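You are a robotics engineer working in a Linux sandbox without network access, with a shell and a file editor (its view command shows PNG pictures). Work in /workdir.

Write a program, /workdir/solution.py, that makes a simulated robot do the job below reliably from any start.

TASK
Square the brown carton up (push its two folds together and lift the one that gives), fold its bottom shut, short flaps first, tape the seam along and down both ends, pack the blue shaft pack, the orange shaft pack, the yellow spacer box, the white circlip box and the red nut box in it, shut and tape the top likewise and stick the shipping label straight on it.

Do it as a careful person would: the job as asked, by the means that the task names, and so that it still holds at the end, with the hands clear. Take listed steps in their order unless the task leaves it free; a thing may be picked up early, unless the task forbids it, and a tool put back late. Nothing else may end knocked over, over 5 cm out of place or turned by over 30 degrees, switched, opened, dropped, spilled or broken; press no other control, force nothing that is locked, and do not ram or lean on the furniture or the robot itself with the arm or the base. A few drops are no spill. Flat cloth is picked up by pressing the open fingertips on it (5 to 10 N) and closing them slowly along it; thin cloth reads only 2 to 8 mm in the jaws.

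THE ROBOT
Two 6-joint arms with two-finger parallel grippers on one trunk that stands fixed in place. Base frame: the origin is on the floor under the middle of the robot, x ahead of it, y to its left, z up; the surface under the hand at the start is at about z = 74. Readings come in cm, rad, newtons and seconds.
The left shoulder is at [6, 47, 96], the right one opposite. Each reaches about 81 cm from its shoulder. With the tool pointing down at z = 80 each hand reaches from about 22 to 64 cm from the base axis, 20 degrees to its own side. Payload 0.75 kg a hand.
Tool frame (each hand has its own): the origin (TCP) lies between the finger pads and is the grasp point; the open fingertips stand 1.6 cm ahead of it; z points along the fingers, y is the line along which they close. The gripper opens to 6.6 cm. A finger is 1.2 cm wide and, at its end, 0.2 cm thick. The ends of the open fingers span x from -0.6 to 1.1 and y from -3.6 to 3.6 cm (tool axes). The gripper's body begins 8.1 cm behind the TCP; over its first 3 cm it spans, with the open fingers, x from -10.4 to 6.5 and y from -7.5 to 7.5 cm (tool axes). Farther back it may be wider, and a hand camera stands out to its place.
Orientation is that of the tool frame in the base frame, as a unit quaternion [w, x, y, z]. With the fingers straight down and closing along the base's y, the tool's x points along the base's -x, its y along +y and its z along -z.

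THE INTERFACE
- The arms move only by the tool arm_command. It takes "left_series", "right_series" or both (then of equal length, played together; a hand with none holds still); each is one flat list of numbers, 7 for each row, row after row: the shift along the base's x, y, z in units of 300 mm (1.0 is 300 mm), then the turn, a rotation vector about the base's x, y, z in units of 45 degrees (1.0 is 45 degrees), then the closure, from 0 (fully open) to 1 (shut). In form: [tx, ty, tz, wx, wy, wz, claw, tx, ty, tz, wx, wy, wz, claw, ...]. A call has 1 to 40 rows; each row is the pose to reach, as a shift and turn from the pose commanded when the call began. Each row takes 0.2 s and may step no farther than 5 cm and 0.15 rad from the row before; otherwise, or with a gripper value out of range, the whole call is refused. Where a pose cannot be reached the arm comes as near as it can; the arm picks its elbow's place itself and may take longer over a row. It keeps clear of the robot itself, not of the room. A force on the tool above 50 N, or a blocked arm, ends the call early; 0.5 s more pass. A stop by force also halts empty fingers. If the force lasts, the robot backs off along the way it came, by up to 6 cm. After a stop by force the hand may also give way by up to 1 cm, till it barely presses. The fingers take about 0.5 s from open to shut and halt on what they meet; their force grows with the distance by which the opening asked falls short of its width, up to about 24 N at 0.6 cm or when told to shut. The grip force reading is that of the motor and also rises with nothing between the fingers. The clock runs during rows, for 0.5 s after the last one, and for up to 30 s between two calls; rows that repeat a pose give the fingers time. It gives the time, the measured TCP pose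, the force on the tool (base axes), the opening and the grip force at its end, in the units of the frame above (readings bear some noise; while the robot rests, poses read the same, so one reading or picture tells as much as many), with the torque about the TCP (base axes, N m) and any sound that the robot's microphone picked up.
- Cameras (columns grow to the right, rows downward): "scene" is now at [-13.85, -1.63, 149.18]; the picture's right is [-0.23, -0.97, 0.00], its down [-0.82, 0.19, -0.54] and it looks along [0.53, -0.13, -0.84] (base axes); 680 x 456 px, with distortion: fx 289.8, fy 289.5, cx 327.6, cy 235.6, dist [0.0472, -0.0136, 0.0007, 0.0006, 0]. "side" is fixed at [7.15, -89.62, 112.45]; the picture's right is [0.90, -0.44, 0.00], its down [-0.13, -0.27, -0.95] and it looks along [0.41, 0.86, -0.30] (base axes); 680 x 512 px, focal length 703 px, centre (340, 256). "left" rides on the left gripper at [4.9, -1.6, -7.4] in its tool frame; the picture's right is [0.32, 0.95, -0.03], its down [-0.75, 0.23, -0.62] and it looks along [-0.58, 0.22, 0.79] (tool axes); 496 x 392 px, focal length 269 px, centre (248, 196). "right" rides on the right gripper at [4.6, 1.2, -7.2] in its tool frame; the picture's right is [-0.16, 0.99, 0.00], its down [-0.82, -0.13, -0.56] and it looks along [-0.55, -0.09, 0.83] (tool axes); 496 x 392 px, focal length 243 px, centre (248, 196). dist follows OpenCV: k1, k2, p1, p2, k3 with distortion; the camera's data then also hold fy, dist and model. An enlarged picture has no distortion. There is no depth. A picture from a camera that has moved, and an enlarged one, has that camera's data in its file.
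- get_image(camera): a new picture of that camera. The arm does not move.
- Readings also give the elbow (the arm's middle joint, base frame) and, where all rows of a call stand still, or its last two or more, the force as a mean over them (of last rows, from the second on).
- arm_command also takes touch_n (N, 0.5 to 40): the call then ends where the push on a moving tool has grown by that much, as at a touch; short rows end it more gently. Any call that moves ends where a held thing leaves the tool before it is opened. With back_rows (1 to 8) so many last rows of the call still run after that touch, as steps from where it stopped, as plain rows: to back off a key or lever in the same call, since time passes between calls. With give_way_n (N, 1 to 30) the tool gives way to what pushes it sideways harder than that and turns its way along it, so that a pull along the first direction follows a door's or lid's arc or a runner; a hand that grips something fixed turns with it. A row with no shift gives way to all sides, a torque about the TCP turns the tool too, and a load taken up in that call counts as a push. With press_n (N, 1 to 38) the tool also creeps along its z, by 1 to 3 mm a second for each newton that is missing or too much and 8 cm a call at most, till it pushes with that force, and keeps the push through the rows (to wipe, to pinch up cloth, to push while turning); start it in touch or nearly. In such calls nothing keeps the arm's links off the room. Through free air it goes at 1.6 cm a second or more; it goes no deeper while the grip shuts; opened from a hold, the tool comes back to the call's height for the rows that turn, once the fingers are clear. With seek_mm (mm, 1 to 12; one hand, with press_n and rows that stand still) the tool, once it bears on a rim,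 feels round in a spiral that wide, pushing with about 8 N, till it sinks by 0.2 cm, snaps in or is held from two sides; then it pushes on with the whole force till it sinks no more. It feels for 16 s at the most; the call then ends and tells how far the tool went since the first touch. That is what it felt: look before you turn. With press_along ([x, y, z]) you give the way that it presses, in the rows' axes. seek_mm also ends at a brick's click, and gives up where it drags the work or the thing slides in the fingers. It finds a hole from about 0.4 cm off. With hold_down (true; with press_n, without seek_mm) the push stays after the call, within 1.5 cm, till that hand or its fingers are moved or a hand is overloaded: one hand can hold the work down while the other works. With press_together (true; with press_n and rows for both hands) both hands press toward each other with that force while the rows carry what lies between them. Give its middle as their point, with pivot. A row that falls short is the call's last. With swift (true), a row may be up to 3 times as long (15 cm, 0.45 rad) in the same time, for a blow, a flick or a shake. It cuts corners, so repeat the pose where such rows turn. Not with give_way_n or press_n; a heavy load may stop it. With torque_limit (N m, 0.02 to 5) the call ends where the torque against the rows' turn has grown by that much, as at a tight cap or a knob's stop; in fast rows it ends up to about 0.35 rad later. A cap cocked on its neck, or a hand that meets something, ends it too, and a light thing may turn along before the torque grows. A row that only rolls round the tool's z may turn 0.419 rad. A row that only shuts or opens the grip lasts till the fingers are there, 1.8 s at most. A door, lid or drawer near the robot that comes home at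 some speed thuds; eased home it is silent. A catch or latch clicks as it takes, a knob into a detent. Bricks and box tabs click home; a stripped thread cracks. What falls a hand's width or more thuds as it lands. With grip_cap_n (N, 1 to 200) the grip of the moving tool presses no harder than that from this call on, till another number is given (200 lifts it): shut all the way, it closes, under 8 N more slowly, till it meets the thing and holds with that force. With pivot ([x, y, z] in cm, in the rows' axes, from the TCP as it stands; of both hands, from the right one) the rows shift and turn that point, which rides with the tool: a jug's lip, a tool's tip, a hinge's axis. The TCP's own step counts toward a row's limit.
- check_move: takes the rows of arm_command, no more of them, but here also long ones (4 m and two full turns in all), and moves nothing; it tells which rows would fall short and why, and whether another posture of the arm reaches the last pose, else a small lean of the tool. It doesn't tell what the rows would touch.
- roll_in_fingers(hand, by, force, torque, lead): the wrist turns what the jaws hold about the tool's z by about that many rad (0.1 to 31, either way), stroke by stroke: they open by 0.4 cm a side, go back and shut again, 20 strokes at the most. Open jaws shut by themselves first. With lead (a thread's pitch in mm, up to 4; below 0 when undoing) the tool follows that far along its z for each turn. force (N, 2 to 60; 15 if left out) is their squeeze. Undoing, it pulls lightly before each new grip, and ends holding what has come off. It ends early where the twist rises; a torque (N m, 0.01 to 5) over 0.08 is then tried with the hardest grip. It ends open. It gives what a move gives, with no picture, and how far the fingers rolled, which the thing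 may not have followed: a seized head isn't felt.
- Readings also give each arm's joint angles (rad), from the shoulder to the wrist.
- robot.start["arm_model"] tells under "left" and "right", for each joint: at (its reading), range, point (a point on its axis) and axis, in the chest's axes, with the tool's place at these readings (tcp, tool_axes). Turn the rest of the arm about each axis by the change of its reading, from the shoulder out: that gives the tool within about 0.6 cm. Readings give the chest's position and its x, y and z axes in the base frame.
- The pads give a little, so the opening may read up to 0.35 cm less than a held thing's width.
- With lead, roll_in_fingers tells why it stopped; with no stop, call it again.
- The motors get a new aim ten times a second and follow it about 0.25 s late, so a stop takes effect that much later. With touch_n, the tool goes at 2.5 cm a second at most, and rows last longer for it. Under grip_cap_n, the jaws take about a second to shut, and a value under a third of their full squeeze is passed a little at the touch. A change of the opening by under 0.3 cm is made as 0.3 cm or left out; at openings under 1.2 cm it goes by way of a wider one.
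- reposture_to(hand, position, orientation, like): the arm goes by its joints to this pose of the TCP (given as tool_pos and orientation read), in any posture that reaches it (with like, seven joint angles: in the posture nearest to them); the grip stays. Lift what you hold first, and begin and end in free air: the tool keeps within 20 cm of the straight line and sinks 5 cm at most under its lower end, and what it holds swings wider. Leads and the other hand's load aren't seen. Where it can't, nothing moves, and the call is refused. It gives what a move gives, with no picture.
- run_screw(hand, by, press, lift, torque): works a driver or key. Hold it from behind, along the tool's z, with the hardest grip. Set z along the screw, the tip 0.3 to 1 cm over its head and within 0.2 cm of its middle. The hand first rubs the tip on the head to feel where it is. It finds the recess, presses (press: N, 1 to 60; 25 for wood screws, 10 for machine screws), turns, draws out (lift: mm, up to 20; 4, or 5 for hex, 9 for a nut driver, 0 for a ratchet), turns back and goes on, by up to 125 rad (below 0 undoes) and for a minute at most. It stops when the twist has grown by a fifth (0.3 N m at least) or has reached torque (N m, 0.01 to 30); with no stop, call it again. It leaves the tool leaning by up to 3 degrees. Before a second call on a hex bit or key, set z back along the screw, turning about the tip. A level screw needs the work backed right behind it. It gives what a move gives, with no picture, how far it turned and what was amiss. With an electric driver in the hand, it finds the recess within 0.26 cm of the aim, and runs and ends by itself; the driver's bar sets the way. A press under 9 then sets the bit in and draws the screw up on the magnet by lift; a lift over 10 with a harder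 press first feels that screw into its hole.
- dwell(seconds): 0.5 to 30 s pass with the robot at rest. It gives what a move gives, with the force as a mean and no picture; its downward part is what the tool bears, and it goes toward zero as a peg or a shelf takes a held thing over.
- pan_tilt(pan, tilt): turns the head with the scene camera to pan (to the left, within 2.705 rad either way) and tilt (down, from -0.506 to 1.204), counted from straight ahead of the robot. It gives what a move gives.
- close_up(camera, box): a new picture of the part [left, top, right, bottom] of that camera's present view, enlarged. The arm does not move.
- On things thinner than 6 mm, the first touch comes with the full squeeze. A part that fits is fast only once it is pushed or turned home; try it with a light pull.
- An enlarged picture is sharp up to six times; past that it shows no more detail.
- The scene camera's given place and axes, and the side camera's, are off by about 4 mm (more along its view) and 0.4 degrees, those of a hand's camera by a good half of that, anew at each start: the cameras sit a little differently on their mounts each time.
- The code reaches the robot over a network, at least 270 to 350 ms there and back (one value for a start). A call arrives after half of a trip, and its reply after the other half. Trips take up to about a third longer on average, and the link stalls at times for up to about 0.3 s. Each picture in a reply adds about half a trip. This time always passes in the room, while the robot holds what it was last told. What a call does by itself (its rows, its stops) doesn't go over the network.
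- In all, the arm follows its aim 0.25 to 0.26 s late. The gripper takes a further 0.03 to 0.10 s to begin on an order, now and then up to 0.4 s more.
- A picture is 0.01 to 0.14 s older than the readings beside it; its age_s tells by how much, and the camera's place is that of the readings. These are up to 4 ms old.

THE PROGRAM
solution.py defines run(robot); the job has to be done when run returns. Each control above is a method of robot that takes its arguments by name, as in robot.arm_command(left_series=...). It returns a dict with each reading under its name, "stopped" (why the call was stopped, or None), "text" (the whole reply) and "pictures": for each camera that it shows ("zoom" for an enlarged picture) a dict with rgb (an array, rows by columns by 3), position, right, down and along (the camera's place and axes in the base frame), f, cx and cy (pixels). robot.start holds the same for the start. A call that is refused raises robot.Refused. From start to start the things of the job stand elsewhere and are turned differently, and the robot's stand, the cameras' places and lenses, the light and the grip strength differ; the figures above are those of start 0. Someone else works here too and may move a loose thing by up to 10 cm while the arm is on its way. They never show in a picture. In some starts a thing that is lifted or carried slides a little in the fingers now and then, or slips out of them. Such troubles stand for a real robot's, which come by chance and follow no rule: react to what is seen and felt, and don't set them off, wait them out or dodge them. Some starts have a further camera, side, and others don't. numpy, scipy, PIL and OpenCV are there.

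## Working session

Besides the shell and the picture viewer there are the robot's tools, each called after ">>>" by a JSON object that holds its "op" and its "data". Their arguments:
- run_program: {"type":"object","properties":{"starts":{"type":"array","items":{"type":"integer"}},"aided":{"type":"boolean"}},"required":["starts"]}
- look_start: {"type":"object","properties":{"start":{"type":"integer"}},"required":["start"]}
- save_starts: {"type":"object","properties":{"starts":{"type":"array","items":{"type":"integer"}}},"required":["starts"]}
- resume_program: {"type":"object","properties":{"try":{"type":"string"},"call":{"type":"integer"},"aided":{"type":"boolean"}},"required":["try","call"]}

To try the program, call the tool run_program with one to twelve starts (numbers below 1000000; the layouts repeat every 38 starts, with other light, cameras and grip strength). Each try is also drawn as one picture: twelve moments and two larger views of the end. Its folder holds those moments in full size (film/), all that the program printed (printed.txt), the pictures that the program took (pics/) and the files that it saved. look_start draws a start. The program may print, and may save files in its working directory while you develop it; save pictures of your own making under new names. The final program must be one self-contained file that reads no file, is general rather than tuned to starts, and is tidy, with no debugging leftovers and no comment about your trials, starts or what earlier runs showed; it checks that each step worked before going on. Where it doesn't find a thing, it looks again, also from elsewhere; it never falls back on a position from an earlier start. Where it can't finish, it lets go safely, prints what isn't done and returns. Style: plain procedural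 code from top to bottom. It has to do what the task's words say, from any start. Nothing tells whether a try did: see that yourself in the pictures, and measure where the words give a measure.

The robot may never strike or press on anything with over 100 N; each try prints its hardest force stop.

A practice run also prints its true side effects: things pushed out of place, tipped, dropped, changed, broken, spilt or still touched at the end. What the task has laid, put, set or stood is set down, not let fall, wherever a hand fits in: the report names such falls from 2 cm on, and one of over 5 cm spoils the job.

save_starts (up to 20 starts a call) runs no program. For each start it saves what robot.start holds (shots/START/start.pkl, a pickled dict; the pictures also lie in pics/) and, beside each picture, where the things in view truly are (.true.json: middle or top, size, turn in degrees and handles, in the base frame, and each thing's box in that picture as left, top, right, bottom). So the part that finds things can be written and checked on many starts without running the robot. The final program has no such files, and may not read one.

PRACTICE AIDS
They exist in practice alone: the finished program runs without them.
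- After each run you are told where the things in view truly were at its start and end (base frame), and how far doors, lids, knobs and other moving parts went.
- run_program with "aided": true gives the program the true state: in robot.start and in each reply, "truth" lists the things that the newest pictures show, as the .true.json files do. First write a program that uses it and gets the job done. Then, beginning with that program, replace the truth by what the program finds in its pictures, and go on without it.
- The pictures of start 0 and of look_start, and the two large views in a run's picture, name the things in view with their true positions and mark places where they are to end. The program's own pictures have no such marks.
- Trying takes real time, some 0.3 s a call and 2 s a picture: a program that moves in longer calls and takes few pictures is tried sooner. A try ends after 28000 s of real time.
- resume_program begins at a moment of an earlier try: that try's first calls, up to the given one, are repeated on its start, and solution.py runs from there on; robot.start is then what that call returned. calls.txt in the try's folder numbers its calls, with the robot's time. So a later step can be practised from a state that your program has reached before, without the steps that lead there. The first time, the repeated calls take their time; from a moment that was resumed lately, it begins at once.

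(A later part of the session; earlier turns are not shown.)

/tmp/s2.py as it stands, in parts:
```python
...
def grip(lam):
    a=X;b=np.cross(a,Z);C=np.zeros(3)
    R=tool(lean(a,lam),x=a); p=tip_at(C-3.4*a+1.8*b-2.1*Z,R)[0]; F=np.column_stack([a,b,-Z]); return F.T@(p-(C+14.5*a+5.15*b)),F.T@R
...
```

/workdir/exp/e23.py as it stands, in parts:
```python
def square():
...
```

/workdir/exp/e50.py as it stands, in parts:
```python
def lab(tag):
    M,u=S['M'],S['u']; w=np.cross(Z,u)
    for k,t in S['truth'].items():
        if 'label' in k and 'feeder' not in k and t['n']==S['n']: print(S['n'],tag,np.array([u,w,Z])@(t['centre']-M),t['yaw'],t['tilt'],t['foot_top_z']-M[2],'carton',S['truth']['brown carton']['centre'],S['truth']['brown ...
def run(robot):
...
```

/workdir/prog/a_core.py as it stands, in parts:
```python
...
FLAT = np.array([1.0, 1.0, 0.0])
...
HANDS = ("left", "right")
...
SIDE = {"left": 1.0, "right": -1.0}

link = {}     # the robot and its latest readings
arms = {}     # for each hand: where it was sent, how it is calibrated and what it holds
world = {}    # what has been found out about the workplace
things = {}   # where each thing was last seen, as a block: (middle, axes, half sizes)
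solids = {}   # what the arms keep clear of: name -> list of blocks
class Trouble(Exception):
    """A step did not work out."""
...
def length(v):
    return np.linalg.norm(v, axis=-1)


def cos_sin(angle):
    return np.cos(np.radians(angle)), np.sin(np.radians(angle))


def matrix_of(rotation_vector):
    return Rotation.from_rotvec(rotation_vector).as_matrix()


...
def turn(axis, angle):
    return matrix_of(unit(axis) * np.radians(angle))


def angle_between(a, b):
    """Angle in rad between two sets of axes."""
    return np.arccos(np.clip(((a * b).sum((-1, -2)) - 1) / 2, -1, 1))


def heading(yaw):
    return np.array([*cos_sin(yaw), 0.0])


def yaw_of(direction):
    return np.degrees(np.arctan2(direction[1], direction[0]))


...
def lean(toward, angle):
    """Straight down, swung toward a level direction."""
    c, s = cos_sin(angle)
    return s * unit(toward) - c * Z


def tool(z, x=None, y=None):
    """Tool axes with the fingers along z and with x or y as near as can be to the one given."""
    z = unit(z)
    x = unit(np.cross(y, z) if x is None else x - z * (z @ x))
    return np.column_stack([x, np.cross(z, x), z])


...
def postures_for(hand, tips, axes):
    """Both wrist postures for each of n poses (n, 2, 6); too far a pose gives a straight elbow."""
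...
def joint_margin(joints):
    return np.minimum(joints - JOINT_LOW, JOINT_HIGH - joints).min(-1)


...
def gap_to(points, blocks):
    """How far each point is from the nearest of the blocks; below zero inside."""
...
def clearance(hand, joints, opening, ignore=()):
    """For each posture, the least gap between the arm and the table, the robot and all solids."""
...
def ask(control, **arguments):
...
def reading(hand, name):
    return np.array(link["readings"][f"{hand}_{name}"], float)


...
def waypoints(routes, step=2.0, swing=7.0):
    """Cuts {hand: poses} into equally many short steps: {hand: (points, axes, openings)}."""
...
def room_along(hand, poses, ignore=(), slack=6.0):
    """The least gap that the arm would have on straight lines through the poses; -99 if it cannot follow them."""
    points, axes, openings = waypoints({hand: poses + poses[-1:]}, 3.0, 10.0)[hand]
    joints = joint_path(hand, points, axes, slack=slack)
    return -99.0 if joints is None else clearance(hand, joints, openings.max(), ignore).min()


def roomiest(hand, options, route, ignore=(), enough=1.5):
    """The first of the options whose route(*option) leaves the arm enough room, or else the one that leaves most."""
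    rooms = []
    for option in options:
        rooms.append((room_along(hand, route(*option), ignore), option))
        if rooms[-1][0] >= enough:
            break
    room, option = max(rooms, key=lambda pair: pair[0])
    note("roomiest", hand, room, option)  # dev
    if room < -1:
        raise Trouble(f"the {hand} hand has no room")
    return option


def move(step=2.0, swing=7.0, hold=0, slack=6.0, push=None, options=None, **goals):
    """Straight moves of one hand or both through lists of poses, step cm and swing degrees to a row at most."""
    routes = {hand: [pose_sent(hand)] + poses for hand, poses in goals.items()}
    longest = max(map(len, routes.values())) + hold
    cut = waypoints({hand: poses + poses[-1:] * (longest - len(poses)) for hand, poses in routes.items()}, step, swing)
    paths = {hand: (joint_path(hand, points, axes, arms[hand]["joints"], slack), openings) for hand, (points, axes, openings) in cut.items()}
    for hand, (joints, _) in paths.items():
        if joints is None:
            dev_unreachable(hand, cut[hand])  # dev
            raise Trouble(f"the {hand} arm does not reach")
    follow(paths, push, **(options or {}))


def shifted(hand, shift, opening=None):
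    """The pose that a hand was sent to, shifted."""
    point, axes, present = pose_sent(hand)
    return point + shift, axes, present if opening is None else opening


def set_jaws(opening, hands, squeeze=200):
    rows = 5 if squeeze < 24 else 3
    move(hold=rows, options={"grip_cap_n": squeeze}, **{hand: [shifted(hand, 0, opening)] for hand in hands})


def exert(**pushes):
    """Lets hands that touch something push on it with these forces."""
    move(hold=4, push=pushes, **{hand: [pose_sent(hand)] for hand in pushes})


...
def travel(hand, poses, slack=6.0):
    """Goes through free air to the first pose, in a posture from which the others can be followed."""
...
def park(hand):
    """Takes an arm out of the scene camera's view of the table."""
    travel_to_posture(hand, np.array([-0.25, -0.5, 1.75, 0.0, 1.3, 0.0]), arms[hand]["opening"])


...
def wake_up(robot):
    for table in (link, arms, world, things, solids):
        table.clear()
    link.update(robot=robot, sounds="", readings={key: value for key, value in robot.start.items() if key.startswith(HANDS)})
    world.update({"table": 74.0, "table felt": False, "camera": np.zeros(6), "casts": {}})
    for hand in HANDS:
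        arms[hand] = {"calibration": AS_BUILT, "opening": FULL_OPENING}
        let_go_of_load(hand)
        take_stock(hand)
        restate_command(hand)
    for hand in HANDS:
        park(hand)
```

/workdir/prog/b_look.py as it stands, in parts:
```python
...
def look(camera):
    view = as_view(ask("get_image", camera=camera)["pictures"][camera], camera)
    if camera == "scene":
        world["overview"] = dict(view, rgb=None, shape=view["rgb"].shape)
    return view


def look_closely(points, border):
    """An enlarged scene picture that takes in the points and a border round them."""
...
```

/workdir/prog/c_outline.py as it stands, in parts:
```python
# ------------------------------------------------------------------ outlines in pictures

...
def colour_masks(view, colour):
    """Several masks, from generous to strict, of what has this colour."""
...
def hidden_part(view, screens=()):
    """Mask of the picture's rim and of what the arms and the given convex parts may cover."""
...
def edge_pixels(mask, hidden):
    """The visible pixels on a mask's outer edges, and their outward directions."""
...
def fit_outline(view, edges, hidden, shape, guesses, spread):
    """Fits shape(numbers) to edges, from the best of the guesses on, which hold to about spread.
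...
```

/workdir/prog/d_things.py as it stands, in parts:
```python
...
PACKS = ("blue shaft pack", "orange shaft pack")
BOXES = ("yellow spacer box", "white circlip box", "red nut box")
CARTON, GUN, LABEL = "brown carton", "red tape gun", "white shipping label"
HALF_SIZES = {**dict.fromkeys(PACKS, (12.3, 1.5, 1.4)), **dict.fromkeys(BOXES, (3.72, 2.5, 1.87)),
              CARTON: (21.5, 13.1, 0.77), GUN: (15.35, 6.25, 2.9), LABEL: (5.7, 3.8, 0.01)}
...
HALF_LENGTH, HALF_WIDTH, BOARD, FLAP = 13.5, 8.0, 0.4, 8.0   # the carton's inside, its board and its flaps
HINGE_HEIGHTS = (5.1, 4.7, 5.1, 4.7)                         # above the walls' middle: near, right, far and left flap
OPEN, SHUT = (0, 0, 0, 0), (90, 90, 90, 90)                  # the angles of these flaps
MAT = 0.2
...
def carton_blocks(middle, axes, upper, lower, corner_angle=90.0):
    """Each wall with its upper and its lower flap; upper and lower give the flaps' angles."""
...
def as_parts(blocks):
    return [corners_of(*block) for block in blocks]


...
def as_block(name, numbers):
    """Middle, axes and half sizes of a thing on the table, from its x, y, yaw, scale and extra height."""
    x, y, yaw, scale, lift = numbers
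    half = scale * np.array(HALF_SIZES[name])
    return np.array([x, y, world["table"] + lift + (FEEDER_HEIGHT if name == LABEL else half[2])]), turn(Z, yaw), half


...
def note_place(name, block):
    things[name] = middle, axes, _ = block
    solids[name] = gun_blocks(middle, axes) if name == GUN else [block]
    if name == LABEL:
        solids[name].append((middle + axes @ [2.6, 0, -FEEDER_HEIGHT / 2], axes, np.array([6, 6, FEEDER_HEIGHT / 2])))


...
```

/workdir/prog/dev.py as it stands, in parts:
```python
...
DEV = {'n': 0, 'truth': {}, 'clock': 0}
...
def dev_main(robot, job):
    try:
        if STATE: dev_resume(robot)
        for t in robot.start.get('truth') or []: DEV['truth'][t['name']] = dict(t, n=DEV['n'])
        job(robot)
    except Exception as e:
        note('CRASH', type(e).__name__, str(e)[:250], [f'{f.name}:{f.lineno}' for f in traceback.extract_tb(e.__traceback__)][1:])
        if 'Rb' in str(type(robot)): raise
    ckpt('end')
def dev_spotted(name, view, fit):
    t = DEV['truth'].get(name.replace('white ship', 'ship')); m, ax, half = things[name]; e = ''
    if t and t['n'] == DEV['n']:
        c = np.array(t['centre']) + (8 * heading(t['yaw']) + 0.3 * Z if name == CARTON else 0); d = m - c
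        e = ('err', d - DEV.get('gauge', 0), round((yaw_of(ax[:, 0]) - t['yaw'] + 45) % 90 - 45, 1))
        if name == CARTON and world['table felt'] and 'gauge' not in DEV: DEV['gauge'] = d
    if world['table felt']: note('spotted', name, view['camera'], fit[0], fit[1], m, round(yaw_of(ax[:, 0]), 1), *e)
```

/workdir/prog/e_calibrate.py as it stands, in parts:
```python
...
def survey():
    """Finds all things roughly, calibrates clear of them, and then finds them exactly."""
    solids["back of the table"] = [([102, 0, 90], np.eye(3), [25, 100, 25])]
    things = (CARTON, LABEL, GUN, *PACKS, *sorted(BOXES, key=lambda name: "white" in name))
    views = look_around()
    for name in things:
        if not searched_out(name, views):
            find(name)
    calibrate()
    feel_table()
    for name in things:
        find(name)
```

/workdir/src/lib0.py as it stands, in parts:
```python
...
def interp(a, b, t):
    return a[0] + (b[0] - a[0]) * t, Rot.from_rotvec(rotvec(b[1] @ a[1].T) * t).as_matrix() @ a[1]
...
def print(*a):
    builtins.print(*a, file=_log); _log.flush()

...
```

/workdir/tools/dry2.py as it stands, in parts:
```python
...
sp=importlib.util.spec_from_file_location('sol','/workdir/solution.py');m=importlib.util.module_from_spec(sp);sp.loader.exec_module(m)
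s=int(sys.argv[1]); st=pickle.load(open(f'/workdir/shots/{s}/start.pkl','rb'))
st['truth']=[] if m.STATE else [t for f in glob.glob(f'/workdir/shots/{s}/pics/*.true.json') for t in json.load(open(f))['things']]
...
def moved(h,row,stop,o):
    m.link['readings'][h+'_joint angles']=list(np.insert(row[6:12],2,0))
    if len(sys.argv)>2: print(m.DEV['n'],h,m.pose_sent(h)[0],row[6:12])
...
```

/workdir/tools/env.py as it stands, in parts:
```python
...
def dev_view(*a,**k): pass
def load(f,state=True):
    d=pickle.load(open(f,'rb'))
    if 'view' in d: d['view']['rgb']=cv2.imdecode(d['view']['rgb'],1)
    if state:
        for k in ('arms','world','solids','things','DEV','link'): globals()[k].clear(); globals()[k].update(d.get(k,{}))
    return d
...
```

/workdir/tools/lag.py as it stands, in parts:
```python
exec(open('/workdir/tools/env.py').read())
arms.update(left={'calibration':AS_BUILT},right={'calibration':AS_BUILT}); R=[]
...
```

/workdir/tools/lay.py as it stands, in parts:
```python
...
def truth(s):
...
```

View /workdir/v/a.png

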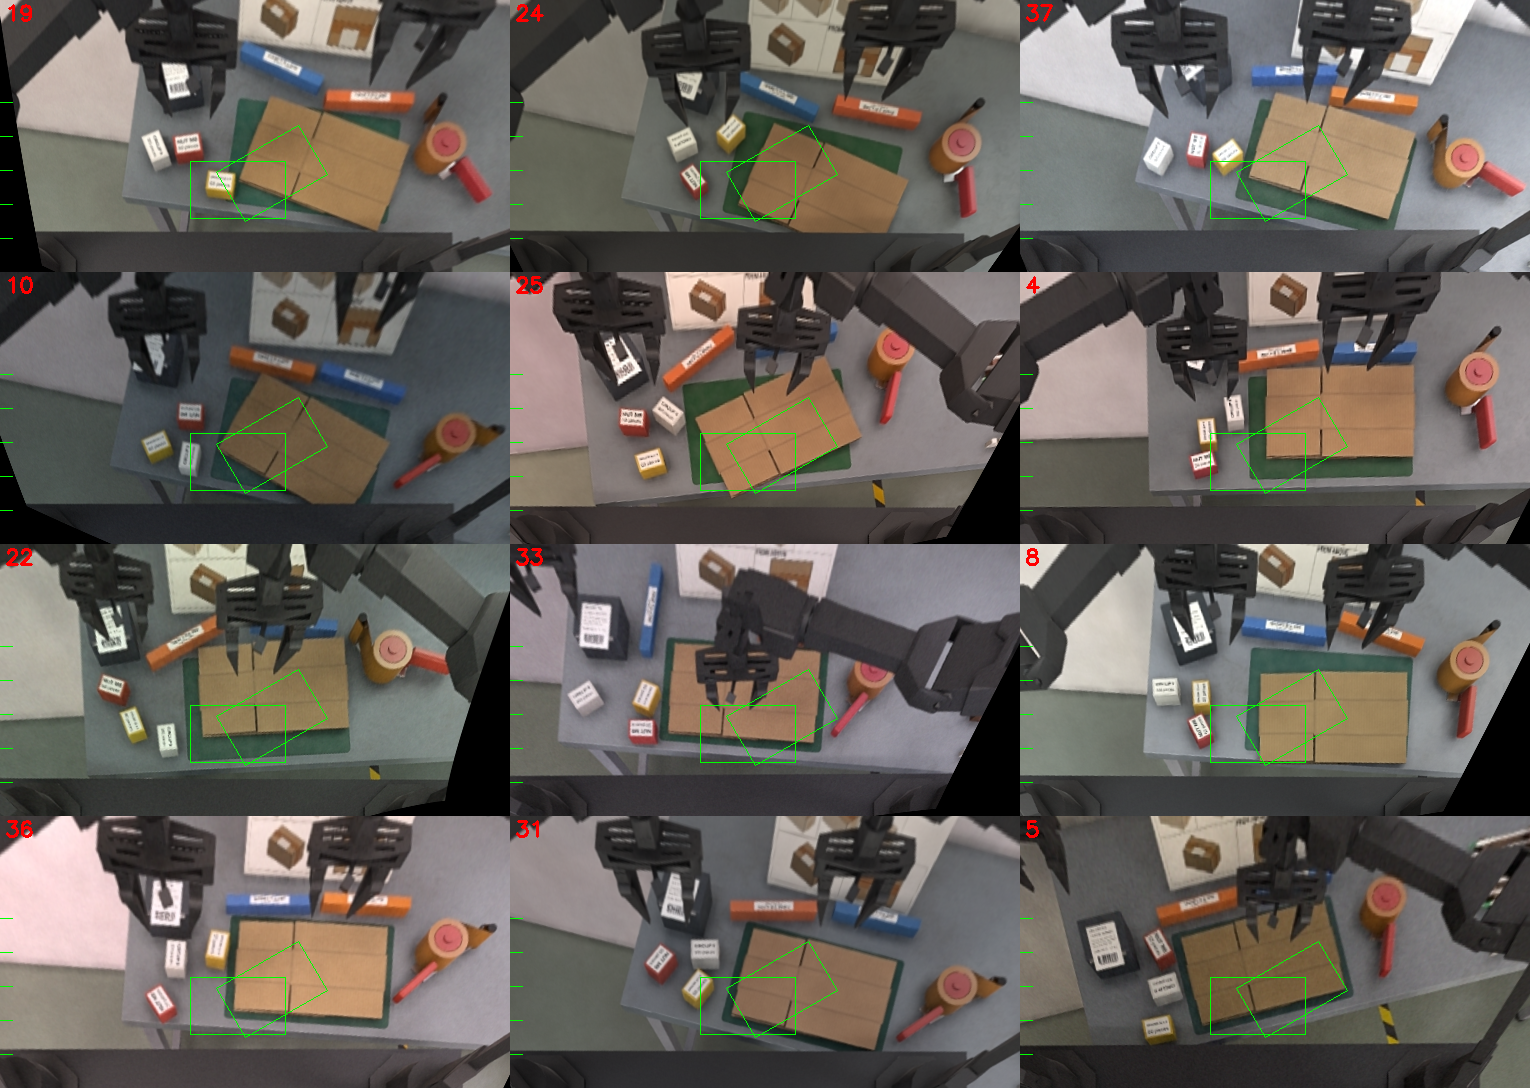

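```bash
cd /workdir && cat > prog/f_square.py <<'E'
# ------------------------------------------------------------------ squaring the carton

END, FLANK = HALF_LENGTH + BOARD / 2, HALF_WIDTH + BOARD / 2   # from the carton's middle to its walls
CARTON_HALF = np.array([HALF_LENGTH + BOARD, HALF_WIDTH + BOARD, HINGE_HEIGHTS[0] + BOARD / 2])
AT_WORK = (CARTON, *HANDS)                                     # what hands that work on the carton may come near


def fit_carton(blocks, guesses, spread):
    """Fits blocks(numbers) to a new picture of the carton. The numbers begin with x, y and yaw."""
    def shape(numbers):
        return as_parts(blocks(numbers))

    for border in (5, 14):
        view = look_closely(np.vstack([part for guess in guesses for part in shape(guess)]), border)
        hidden = hidden_part(view)
        numbers, agreement, seen = max((fit_outline(view, edge_pixels(mask, hidden), hidden, shape, guesses, np.array(spread))
                                        for mask in colour_masks(view, "brown")), key=lambda fit: fit[1] * fit[2])
        dev_view("carton", view, parts=shape(numbers), guesses=guesses)  # dev
        note("carton fit", numbers, agreement, seen); angles()  # dev
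        if agreement > 0.7 and seen > 0.3:
            solids[CARTON] = blocks(numbers)
            return numbers
        shifts = [np.pad(shift, (0, len(spread) - 3)) for shift in itertools.product(range(-9, 10, 3), range(-9, 10, 3), (-15, 0, 15))]
        guesses = [guess + shift for guess in guesses[:3] for shift in shifts]
    raise Trouble("the carton is not as expected")


def lying_frame(x, y, yaw, corner_angle, tilt=0.0):
    """Middle and axes of the carton while it lies on a long wall with its left fold at x, y."""
    axes = turn(Z, yaw) @ turn(Y, -tilt) @ turn(X, 90)
    return [x, y, world["table"] + MAT + BOARD] + axes @ (HALF_LENGTH * X + HALF_WIDTH * heading(corner_angle)), axes


def see_lying(fold, u, likely_angles, tilts=(0,)):
    """Gives the lying carton's left fold, its u and the angle at that fold."""
    x, y, yaw, angle, _ = fit_carton(lambda n: carton_blocks(*lying_frame(*n), OPEN, OPEN, n[3]),
                                     [np.array([*fold[:2], yaw_of(u), angle, tilt]) for tilt in tilts for angle in likely_angles],
                                     [2, 2, 8, 15, 0.3 + max(tilts)])
    things[CARTON] = (*lying_frame(x, y, yaw, angle), CARTON_HALF)
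    return np.array([x, y, fold[2]]), heading(yaw), angle


def at_left_fold(fold, u, slant, swivel):
    toward = turn(Z, swivel) @ u
    return fold - 0.5 * u, tool(lean(toward, slant), x=toward), 0


def at_right_fold(left_fold, u, angle, flat_slant=22):
    c, s = cos_sin(angle)
    tip = left_fold + (2 * HALF_LENGTH + 2 * HALF_WIDTH * c + 0.5 + 0.3 * s) * u + (2 * HALF_WIDTH * s - 0.55) * Z
    return tip, tool(lean(-u, np.interp(angle, [24, 90, 135], [flat_slant, 22, 30])), x=-u), 3.3


def raise_fold(fold, u, angle):
    """Pushes the folds together and lifts the right one upright. Gives the left fold's new place, or None if that failed."""
    others = [block for name in solids if name != CARTON for block in solids[name]]
    overhang = np.array([fold + out * (Z - u) + side * np.cross(Z, u) for out in range(12) for side in range(-13, 14, 2)])
    slide = next((along for along in (0, 2, 4) if gap_to(overhang + along * u, others).min() > 1.5), 6) * u
    near_work = (*AT_WORK, "table")
    slant, swivel = roomiest(
        "left", sorted(itertools.product((22, 17, 28, 34, 40, 46), (0, 20, -20, 40)), key=lambda pair: abs(pair[0] - 22) + abs(pair[1]) / 2),
        lambda *turned: [at_left_fold(fold + shift, u, *turned) for shift in (6 * Z - 1.5 * u, -1.5 * u, slide, slide + 6 * Z - 3 * u)], near_work)
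    flat_slant, = roomiest("right", [(22,), (18,), (14,), (10,)],
                           lambda slant: [at_right_fold(fold + 1.5 * u + up * Z, u, angle, slant) for up in (6, 0)], near_work)

    def stop(shift):
        return at_left_fold(fold + shift, u, slant, swivel)

    def lifter(shift, angle):
        return at_right_fold(fold + shift, u, angle, flat_slant)

    travel("left", [stop(6 * Z - 1.5 * u), stop(slide)])
    travel("right", [lifter(6 * Z + 1.5 * u, angle), lifter(0, angle), lifter(slide, 90), lifter(slide, 135)])
    if length(see_lying(fold, u, [angle])[0] - fold) < 0.8:
        move(left=[stop(1.5 * (Z - u))], right=[lifter(1.5 * (Z + u), angle)])
        move(step=0.6, left=[stop(-1.2 * u), stop(0)], right=[lifter(1.2 * u, angle), lifter(0, angle)])
        for force in (12, 17, 22, 27):
            exert(left=force * u, right=-force * u)
            move(step=0.5, right=[lifter(0.3 * u, angle + 14)])
            if see_lying(fold, u, angle + np.array([14, 0, 7, 22]), (0, 5))[2] > angle + 7:
                move(step=1, push={"left": 4 * u, "right": -4 * u}, left=[stop(0)], right=[lifter(0, angle + 22)])
                shares = np.linspace(0.1, 1, 10)
                move(step=1, left=[stop(t * (slide + 0.5 * Z)) for t in shares],
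                     right=[lifter(t * slide, 90 * t + (angle + 22) * (1 - t)) for t in shares])
                exert(left=0 * u, right=-3 * (u + Z))
                move(left=[stop(slide + Z - 1.5 * u), stop(slide + 6 * Z - 3 * u)])
                park("left")
                return fold + slide
        exert(left=0 * u, right=0 * u)
        move(left=[stop(-1.5 * u), stop(6 * Z - 1.5 * u)], right=[lifter(1.5 * u, angle + 4), lifter(6 * Z + 1.5 * u, angle)])
    return None


def square_up():
    """Opens the flat carton, and folds it on past upright until it stays square."""
    middle, axes, _ = find(CARTON)
    fold, u, angle = (middle - 21.5 * axes[:, 0]) * FLAT + (world["table"] + MAT + BOARD) * Z, axes[:, 0], 2.0
    for attempt in range(5):
        if angle < 50:
            opened = raise_fold(fold, u, angle)
        else:
            opened = fold
            travel("right", [at_right_fold(fold + 4 * u + 3 * Z, u, angle), at_right_fold(fold, u, 135)])
            move(step=1, right=[at_right_fold(fold + u, u, angle)])
            move(step=1, push={"right": -3 * (u + Z)}, right=[at_right_fold(fold, u, a) for a in np.linspace(angle, max(angle, 90), 5)])
        if opened is not None:
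            fold, u, angle = see_lying(opened, u, (90, 60, 2))
            move(step=1, right=[at_right_fold(fold, u, a) for a in np.linspace(95, 133, 9)])
            ask("dwell", seconds=DEV.get("dwell", 8))
            see_lying(fold, u, (135,)); show("over", ["right"])  # dev
            move(step=1, push={"right": 0 * Z}, right=[at_right_fold(fold + 0.3 * Z, u, a) for a in np.linspace(128, 80, 11)])
            move(right=[shifted("right", 3 * u + 2 * Z), shifted("right", 6 * u + 8 * Z)])
        for hand in HANDS:
            park(hand)
        fold, u, angle = see_lying(fold, u, (90, 60, 2, 30, 75, 105))
        if abs(angle - 90) < 3.5:
            return
    raise Trouble("the carton does not stay square")
E
cat > prog/g_carry.py <<'E'
# ------------------------------------------------------------------ carrying the carton

def standing_frame(x, y, yaw):
    """Middle and axes of the standing carton: on its open flaps or, once it is turned over, on its bottom."""
    return np.array([x, y, world["table"] + MAT + (HINGE_HEIGHTS[0] + FLAP if world["lower flaps"] == OPEN else CARTON_HALF[2])]), turn(Z, yaw)


def see_standing(*likely_flaps):
    """Looks at the standing carton; gives its middle, u and w, and notes the angles of its upper flaps."""
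    middle, axes, _ = things[CARTON]
    numbers = fit_carton(lambda n: carton_blocks(*standing_frame(*n[:3]), n[4:], world["lower flaps"], n[3]),
                         [np.array([*middle[:2], yaw_of(axes[:, 0]), 90, *flaps]) for flaps in likely_flaps or [world["upper flaps"]]],
                         [2, 2, 8, 3 if world["lower flaps"] == OPEN else 0.5, 12, 12, 12, 12])
    things[CARTON] = middle, axes, _ = (*standing_frame(*numbers[:3]), CARTON_HALF)
    world["upper flaps"] = numbers[4:]
    return middle, axes[:, 0], axes[:, 1]


def together(pose, rows, **how):
    """Moves both hands through pose(hand, *row) for each of the rows."""
    move(**how, **{hand: [pose(hand, *row) for row in rows] for hand in HANDS})


def on_short_flap(hand, middle, axes, back, opening, pitch, inward):
    """The pose in which a hand pinches the upper short flap on its side."""
    flap = turn(Y, -SIDE[hand] * inward)
    fingers = flap @ turn(X, -pitch) @ tool(-Z, x=-Y)
    tip = [-SIDE[hand] * END, pitch / 20, HINGE_HEIGHTS[1]] + 4.5 * flap[:, 2] - back * fingers[:, 2]
    return middle + axes @ tip, axes @ fingers, opening


def carry_by_flaps(goal, lift=1.5, bearing=0.0):
    """Takes the lying or standing carton by its short flaps and stands it at the goal (x, y, yaw), or as near as the arms reach."""
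    middle, axes, _ = things[CARTON]
    start, tilt = np.array([*middle[:2], yaw_of(axes[:, 0])]), 90 * (axes[2, 2] < 0.5)
    grips = sorted(itertools.product(range(-15, 50, 8), (12, 6, 0)), key=lambda grip: abs(grip[0] - tilt / 3.6) - grip[1] / 2)
    for share in np.linspace(1, 0, 6):
        end = goal * share + (start + [39, -3, -90]) / 2 * (1 - share)
        rows = [(middle, axes, 8, 5.8), (middle, axes, 0, 5.8), (middle + lift * Z, axes, 0, 0)]
        for t in np.linspace(0.1, 1, 10):
            place, level = standing_frame(*(start + t * (end - start)))
            c, s = cos_sin(tilt * (1 - t))
            rows.append((place + (lift + CARTON_HALF[1] * s + (HINGE_HEIGHTS[0] + FLAP) * (c - 1)) * Z, level @ turn(X, tilt * (1 - t)), 0, 0))
        rows += [(*standing_frame(*end), back, opening) for back, opening in ((0, 0), (0, 4.5), (7, 4.5))]
        found = {hand: most_room(hand, grips, lambda *grip: [on_short_flap(hand, *row, *grip) for row in rows], AT_WORK) for hand in HANDS}
        if min(room for room, _ in found.values()) > 0:
            break
    else:
        raise Trouble("the hands cannot get at the carton's flaps")
    note("carry to", end, found)  # dev

    def pose(hand, *row):
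        return on_short_flap(hand, *row, *found[hand][1])

    for hand in HANDS:
        travel(hand, [pose(hand, *row) for row in rows])
    together(pose, rows[1:2])
    set_jaws(0, HANDS)
    show("pinch")  # dev
    if min(reading(hand, "width") for hand in HANDS) < 0.1:
        together(pose, rows[1::-1])
        return False
    together(pose, rows[2:3], step=0.4, push=dict.fromkeys(HANDS, bearing * Z))
    together(pose, rows[3:-3], step=1.5, swing=5)
    show("carried"); look("scene"); angles()  # dev
    together(pose, rows[-3:-2], step=0.4, push=dict.fromkeys(HANDS, 0 * Z))
    together(pose, rows[-2:-1], hold=2)
    together(pose, rows[-1:])
    things[CARTON] = (*standing_frame(*end), CARTON_HALF)
    solids[CARTON] = carton_blocks(*standing_frame(*end), world["upper flaps"], world["lower flaps"])
    return True
E
cat > prog/h_shut.py <<'E'
# ------------------------------------------------------------------ folding the flaps

def behind_short_flap(hand, angle, radius=5.5, back=0.0):
    """The pose in which a hand's open fingertips bear on the outside of its short flap."""
    middle, axes, _ = things[CARTON]
    inward, (c, s) = SIDE[hand] * axes[:, 0], cos_sin(angle)
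    tip = middle - (END + back) * inward + HINGE_HEIGHTS[1] * Z + radius * (c * Z + s * inward) + 0.6 * (s * Z - c * inward)
    return tip, tool(lean(inward, 50), x=-Z), 5.3


def astride_long_flap(hand, roll, opening, up, back=0.0):
    """The pose with one finger on a short flap and the other outside a long one: the far one for the left hand, else the near one."""
    middle, axes, _ = things[CARTON]
    inward, aside = SIDE[hand] * axes[:, :2].T
    fingers, (c, s) = lean(inward, 62), cos_sin(roll)
    upward = -lean(-inward, 28)
    lower_tip = middle - (END + back) * inward + 3.2 * aside + (6.8 + up) * Z + 4.5 * fingers
    return lower_tip + opening / 2 * (c * aside + s * upward), tool(fingers, x=s * aside - c * upward), opening


def over_seam(far, up, opening):
    """The left hand's pose with its fingers on both sides of the seam, by the place of the farther fingertip."""
    middle, axes, _ = things[CARTON]
    fingers = tool(lean(axes[:, 0], 45), y=axes[:, 1])
    return middle + axes @ [-7, far - opening / 2, HINGE_HEIGHTS[0] + up] - 0.6 * fingers[:, 0], fingers, opening


def fold_shut(deepest):
    """Folds the short flaps in as far as deepest, then the long ones over them. The left hand stays and holds these down."""
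    see_standing()
    pushes = [(-15, 11, 2), (-15, 5.5, 2)] + [(angle,) for angle in np.linspace(-15, deepest, 10)] + [(80,), (45,), (45, 5.5, 7)]
    forks = [(15, 6.6, 4, 7), (15, 6.6, 4), (15, 6.6, -1)] + [(roll, 6.6, -1) for roll in (30, 45, 60, 75)] + [(75, 4, -0.8), (75, 2.5, -0.8)]
    for hand in HANDS:
        travel(hand, [behind_short_flap(hand, *row) for row in pushes] + [astride_long_flap(hand, *row) for row in forks])
    see_standing()
    together(behind_short_flap, pushes[:-3], step=1.2)
    see_standing((0, 110, 0, 110))  # dev
    move(left=[behind_short_flap("left", *row) for row in pushes[-3:]]); ask("dwell", seconds=30); move(right=[behind_short_flap("right", *row) for row in pushes[-3:]])  # dev
    see_standing((0, 58, 0, 58), OPEN)
    together(astride_long_flap, forks[:2])
    together(astride_long_flap, forks[2:-2], step=1)
    together(astride_long_flap, forks[-2:], step=0.3, hold=1)
    show("forked"); see_standing((65, 90, 65, 90))  # dev
    move(hold=1, left=[astride_long_flap("left", 75, 6.6, -0.8)])
    move(step=1.5, left=[astride_long_flap("left", 75, 6.6, 0.9), astride_long_flap("left", 75, 6.6, 0.9, 8)])
    see_standing((65, 80, 40, 80))
    travel("left", [over_seam(6, 10, 6.6), over_seam(2, 0, 4)])
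    move(step=1.2, left=[over_seam(6, 5, 6.6), over_seam(4.5, 3.6, 6.6), over_seam(3.3, 2.2, 6.6)])
    move(hold=1, right=[astride_long_flap("right", 75, 4.5, -0.8)])
    move(step=1, right=[astride_long_flap("right", 75, 4.5, up, back) for up, back in ((0.2, 0), (0.8, 4), (1.1, 7))])
    move(step=0.6, left=[over_seam(2.6, 0.9, 5.2), over_seam(2, 0.2, 4)])
    exert(left=-10 * Z)
    solids[CARTON] = carton_blocks(*things[CARTON][:2], SHUT, world["lower flaps"])
    park("right")
    see_standing(SHUT)
    show("held", ["left"])  # dev
E
python3 - <<'E'
import re
p='/workdir/prog/a_core.py'; s=open(p).read()
a=s.index('def roomiest'); b=s.index('def move(')
s=s[:a]+'''def most_room(hand, options, route, ignore=(), enough=1.5):
    """The first of the options whose route(*option) leaves the arm enough room, or else the one that leaves most: (room, option)."""
    rooms = []
    for option in options:
        rooms.append((room_along(hand, route(*option), ignore), option))
        if rooms[-1][0] >= enough:
            break
    return max(rooms, key=lambda pair: pair[0])


def roomiest(hand, options, route, ignore=()):
    room, option = most_room(hand, options, route, ignore)
    note("roomiest", hand, room, option)  # dev
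    if room < -1:
        raise Trouble(f"the {hand} hand has no room")
    return option


'''+s[b:]
s=s.replace('"camera": np.zeros(6), "casts": {}})','"camera": np.zeros(6), "casts": {}, "upper flaps": OPEN, "lower flaps": OPEN})')
open(p,'w').write(s)
E
cat > exp/f4.py <<'E'
def job(robot):
    wake_up(robot); survey(); ckpt('surveyed')
    DEV['dwell'] = 1 if things[CARTON][0][0] < 42 else 20
    square_up(); ckpt('square')
    W = np.array([39, -15, -60])
    carry_by_flaps(W); see_standing(); ckpt('up')
    if length(things[CARTON][0][:2] - W[:2]) > 2: carry_by_flaps(W); see_standing(); ckpt('W')
    fold_shut(113)
E
cat > tools/dry3.py <<'E'
# dry3.py exp.py starts... : ideal robot, vision replaced by expectation
import sys; A=sys.argv[1:]
exec(open('/workdir/tools/env.py').read())
sys.path.insert(0,'/workdir/tools'); from lay import truth
exec(open(A[0]).read())
V=os.environ.get('V')
def note(*a):
    if V and re.search(V,str(a[0])): print('  ',*map(_f,a))
def show(*a): pass
def angles(*a): pass
def ckpt(n=''): DEV['stage']=n
class Rb:
    Refused=KeyError
    def rd(s): return dict(link['readings'],text='',stopped=None,clock=Rb.t,pictures=dict(Rb.start['pictures'],zoom=Rb.start['pictures']['scene']))
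    def arm_command(s,**kw):
        for h in HANDS:
            if h+'_series' in kw:
                r=np.array(kw[h+'_series']).reshape(-1,7); r=np.vstack([np.zeros(7),r]); R=matrix_of(r[:,3:6]*np.pi/4)
                assert len(r)<=41 and length(np.diff(r[:,:3],axis=0)).max()*30<=5 and angle_between(R[1:],R[:-1]).max()<=0.15,'step'
        Rb.t+=0.2*len(r)+0.7
        return s.rd()
    def __getattr__(s,n): return lambda **kw:s.rd()
def dev_moved(h,row,stop,o): link['readings'][h+'_joint angles']=list(np.insert(row[6:12],2,0))
def survey():
    T=truth(Rb.s); world['table']=T['yellow spacer box']['foot_top_z'][0] if 'yellow spacer box' in T else 74; world['table felt']=True
    solids["back of the table"] = [([102, 0, 90], np.eye(3), [25, 100, 25])]; look('scene')
    for n in HALF_SIZES:
        t=T.get(n.replace('white ship','ship'))
        if not t: continue
        c=np.array(t['centre'])+(8*heading(t['yaw']) if n==CARTON else 0); yaw=t['yaw']+90*(n==LABEL)
        if n!=GUN and heading(yaw)@(X if n==LABEL else -Y)<0: yaw+=180
        note_place(n,as_block(n,[*c[:2],yaw,t['size'][0]/7.44 if n in BOXES else 1,0]))
def find(n): return things[n]
def fit_carton(blocks,guesses,spread): solids[CARTON]=blocks(guesses[0]); return guesses[0]
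if os.path.exists('/workdir/tools/fakes.py'): exec(open('/workdir/tools/fakes.py').read())
for s in (range(38) if A[1]=='all' else map(int,A[1:])):
    Rb.s=s; Rb.t=0; Rb.start=pickle.load(open(f'/workdir/shots/{s}/start.pkl','rb')); DEV['n']=0; t0=time.time()
    try: job(Rb()); print(s,'ok',round(Rb.t),DEV['n'],round(time.time()-t0,1))
    except Trouble as e: print(s,'TROUBLE',e,[f'{f.name}:{f.lineno}' for f in traceback.extract_tb(e.__traceback__)][1:])
E
V='UNREACH|no way|carry' python3 tools/dry3.py exp/f4.py all 2>&1 | cut -c1-250
```

```text
0 TROUBLE the hands cannot get at the carton's flaps ['job:6', 'carry_by_flaps:49']
1 TROUBLE the hands cannot get at the carton's flaps ['job:6', 'carry_by_flaps:49']
2 TROUBLE the hands cannot get at the carton's flaps ['job:6', 'carry_by_flaps:49']
3 TROUBLE the hands cannot get at the carton's flaps ['job:6', 'carry_by_flaps:49']
4 TROUBLE the left hand has no room ['job:4', 'square_up:100', 'raise_fold:60', 'roomiest:419']
5 TROUBLE the hands cannot get at the carton's flaps ['job:6', 'carry_by_flaps:49']
6 TROUBLE the hands cannot get at the carton's flaps ['job:6', 'carry_by_flaps:49']
7 TROUBLE the hands cannot get at the carton's flaps ['job:6', 'carry_by_flaps:49']
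8 TROUBLE the hands cannot get at the carton's flaps ['job:6', 'carry_by_flaps:49']
9 TROUBLE the hands cannot get at the carton's flaps ['job:6', 'carry_by_flaps:49']
10 TROUBLE the hands cannot get at the carton's flaps ['job:6', 'carry_by_flaps:49']
11 TROUBLE the hands cannot get at the carton's flaps ['job:6', 'carry_by_flaps:49']
12 TROUBLE the hands cannot get at the carton's flaps ['job:6', 'carry_by_flaps:49']
13 TROUBLE the hands cannot get at the carton's flaps ['job:6', 'carry_by_flaps:49']
14 TROUBLE the hands cannot get at the carton's flaps ['job:6', 'carry_by_flaps:49']
15 TROUBLE the hands cannot get at the carton's flaps ['job:6', 'carry_by_flaps:49']
16 TROUBLE the hands cannot get at the carton's flaps ['job:6', 'carry_by_flaps:49']
17 TROUBLE the hands cannot get at the carton's flaps ['job:6', 'carry_by_flaps:49']
18 TROUBLE the hands cannot get at the carton's flaps ['job:6', 'carry_by_flaps:49']
19 TROUBLE the left hand has no room ['job:4', 'square_up:100', 'raise_fold:60', 'roomiest:419']
20 TROUBLE the hands cannot get at the carton's flaps ['job:6', 'carry_by_flaps:49']
21 TROUBLE the hands cannot get at the carton's flaps ['job:6', 'carry_by_flaps:49']
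22 TROUBLE the hands cannot get at the carton's flaps ['job:6', 'carry_by_flaps:49']
23 TROUBLE the hands cannot get at the carton's flaps ['job:6', 'carry_by_flaps:49']
24 TROUBLE the right hand has no room ['job:4', 'square_up:100', 'raise_fold:63', 'roomiest:419']
25 TROUBLE the hands cannot get at the carton's flaps ['job:6', 'carry_by_flaps:49']
26 TROUBLE the hands cannot get at the carton's flaps ['job:6', 'carry_by_flaps:49']
27 TROUBLE the hands cannot get at the carton's flaps ['job:6', 'carry_by_flaps:49']
28 TROUBLE the hands cannot get at the carton's flaps ['job:6', 'carry_by_flaps:49']
29 TROUBLE the hands cannot get at the carton's flaps ['job:6', 'carry_by_flaps:49']
30 TROUBLE the hands cannot get at the carton's flaps ['job:6', 'carry_by_flaps:49']
31 TROUBLE the hands cannot get at the carton's flaps ['job:6', 'carry_by_flaps:49']
32 TROUBLE the hands cannot get at the carton's flaps ['job:6', 'carry_by_flaps:49']
33 TROUBLE the hands cannot get at the carton's flaps ['job:6', 'carry_by_flaps:49']
34 TROUBLE the hands cannot get at the carton's flaps ['job:6', 'carry_by_flaps:49']
35 TROUBLE the hands cannot get at the carton's flaps ['job:6', 'carry_by_flaps:49']
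36 TROUBLE the left hand has no room ['job:4', 'square_up:100', 'raise_fold:60', 'roomiest:419']
37 TROUBLE the left hand has no room ['job:4', 'square_up:100', 'raise_fold:60', 'roomiest:419']
```

```bash
cd /workdir && cat > tools/fakes.py <<'E'
def explain(hand,poses,ignore=AT_WORK):
    points,axes,op=waypoints({hand:poses+poses[-1:]},3.0,10.0)[hand]; o=postures_for(hand,points,axes); m=joint_margin(o)
    for k in range(len(o)): print(hand,points[k],o[k,0],o[k,1,3:],m[k],clearance(hand,o[k,:1],op.max(),ignore))
if os.environ.get('X'):
    _mr=most_room
    def most_room(hand,options,route,ignore=(),enough=1.5):
        options=list(options); r=_mr(hand,options,route,ignore,enough)
        if r[0]<0: print(r); explain(hand,route(*r[1]),ignore); sys.exit()
        return r
E
X=1 V='UNREACH|no way|carry' python3 tools/dry3.py exp/f4.py 20 2>&1 | cut -c1-250
```

```text
(np.float64(-2.8), (9, 6))
right [ 26.61 -19.09  84.  ] [ 1.59  0.61  2.39 -1.59  1.41  2.99] [ 1.55 -1.41 -0.15] [0.06 0.42] [-2.8]
right [ 29.24 -18.91  83.58] [ 1.49  0.62  2.37 -1.69  1.39  3.  ] [ 1.45 -1.39 -0.15] [0.06 0.44] [-2.52]
right [ 31.87 -18.72  83.17] [ 1.4   0.64  2.35 -1.79  1.38  2.99] [ 1.35 -1.38 -0.15] [0.06 0.45] [-2.56]
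right [ 34.5  -18.54  82.75] [ 1.31  0.66  2.32 -1.88  1.36  2.99] [ 1.27 -1.36 -0.15] [0.07 0.47] [-2.43]
right [ 34.5  -18.54  84.25] [ 1.31  0.61  2.34 -1.87  1.35  2.95] [ 1.27 -1.35 -0.19] [0.11 0.48] [-0.93]
right [ 34.72 -19.31  85.94] [ 1.27  0.47  2.41 -1.9   1.24  2.89] [ 1.25 -1.24 -0.26] [0.17 0.59] [1.91]
right [ 34.95 -20.08  87.63] [ 1.23  0.32  2.46 -1.91  1.11  2.8 ] [ 1.23 -1.11 -0.34] [0.25 0.54] [4.09]
right [ 35.3  -20.81  89.16] [ 1.17  0.19  2.49 -1.9   0.97  2.69] [ 1.24 -0.97 -0.46] [0.37 0.51] [5.55]
right [ 35.65 -21.55  90.7 ] [ 1.11  0.06  2.49 -1.85  0.83  2.53] [ 1.29 -0.83 -0.61] [0.51 0.51] [7.42]
right [ 36.12 -22.22  92.05] [ 1.03 -0.05  2.48 -1.74  0.68  2.34] [ 1.4  -0.68 -0.8 ] [0.52 0.52] [9.05]
right [ 36.59 -22.89  93.4 ] [ 0.96 -0.13  2.45 -1.55  0.55  2.06] [ 1.59 -0.55 -1.08] [0.55 0.55] [10.25]
right [ 37.72 -24.08  95.65] [ 0.8  -0.22  2.33 -0.86  0.43  1.24] [ 2.28 -0.43 -1.9 ] [0.67 0.67] [13.39]
right [ 39.02 -25.09  97.41] [ 0.66 -0.21  2.18 -0.27  0.57  0.55] [ 2.87 -0.57 -2.59] [0.82 0.18] [16.96]
right [ 40.45 -25.9   98.62] [ 0.56 -0.13  2.   -0.02  0.8   0.22] [ 3.12 -0.8  -2.92] [ 1.   -0.07] [20.59]
right [ 41.96 -26.5   99.27] [ 0.48 -0.02  1.8   0.07  1.04  0.07] [-3.07 -1.04 -3.07] [ 1.16 -0.02] [22.61]
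right [ 43.5  -26.89  99.32] [ 0.44  0.13  1.59  0.1   1.26 -0.02] [-3.04 -1.26  3.12] [ 0.94 -0.07] [21.84]
right [ 45.02 -27.06  98.79] [ 0.42  0.29  1.38  0.1   1.48 -0.07] [-3.04 -1.48  3.07] [ 0.72 -0.02] [20.12]
right [ 46.47 -27.05  97.68] [ 0.42  0.47  1.14  0.09  1.7  -0.11] [-3.05 -1.7   3.03] [ 0.5 -0. ] [17.18]
right [ 46.47 -27.05  96.18] [ 0.42  0.48  1.18  0.09  1.65 -0.11] [-3.06 -1.65  3.03] [ 0.55 -0.  ] [17.18]
right [ 46.47 -27.05  96.18] [ 0.42  0.48  1.18  0.09  1.65 -0.11] [-3.06 -1.65  3.03] [ 0.55 -0.  ] [17.18]
right [ 46.91 -27.07  98.47] [ 0.41  0.49  1.09  0.09  1.73 -0.11] [-3.05 -1.73  3.03] [ 0.46 -0.  ] [16.74]
right [ 47.35 -27.1  100.76] [ 0.41  0.51  0.98  0.09  1.83 -0.11] [-3.05 -1.83  3.03] [0.37 0.  ] [16.3]
right [ 47.78 -27.13 103.05] [ 0.41  0.54  0.84  0.09  1.93 -0.1 ] [-3.05 -1.93  3.04] [ 0.26 -0.09] [15.87]
right [ 47.78 -27.13 103.05] [ 0.41  0.54  0.84  0.09  1.93 -0.1 ] [-3.05 -1.93  3.04] [ 0.26 -0.09] [15.87]
```

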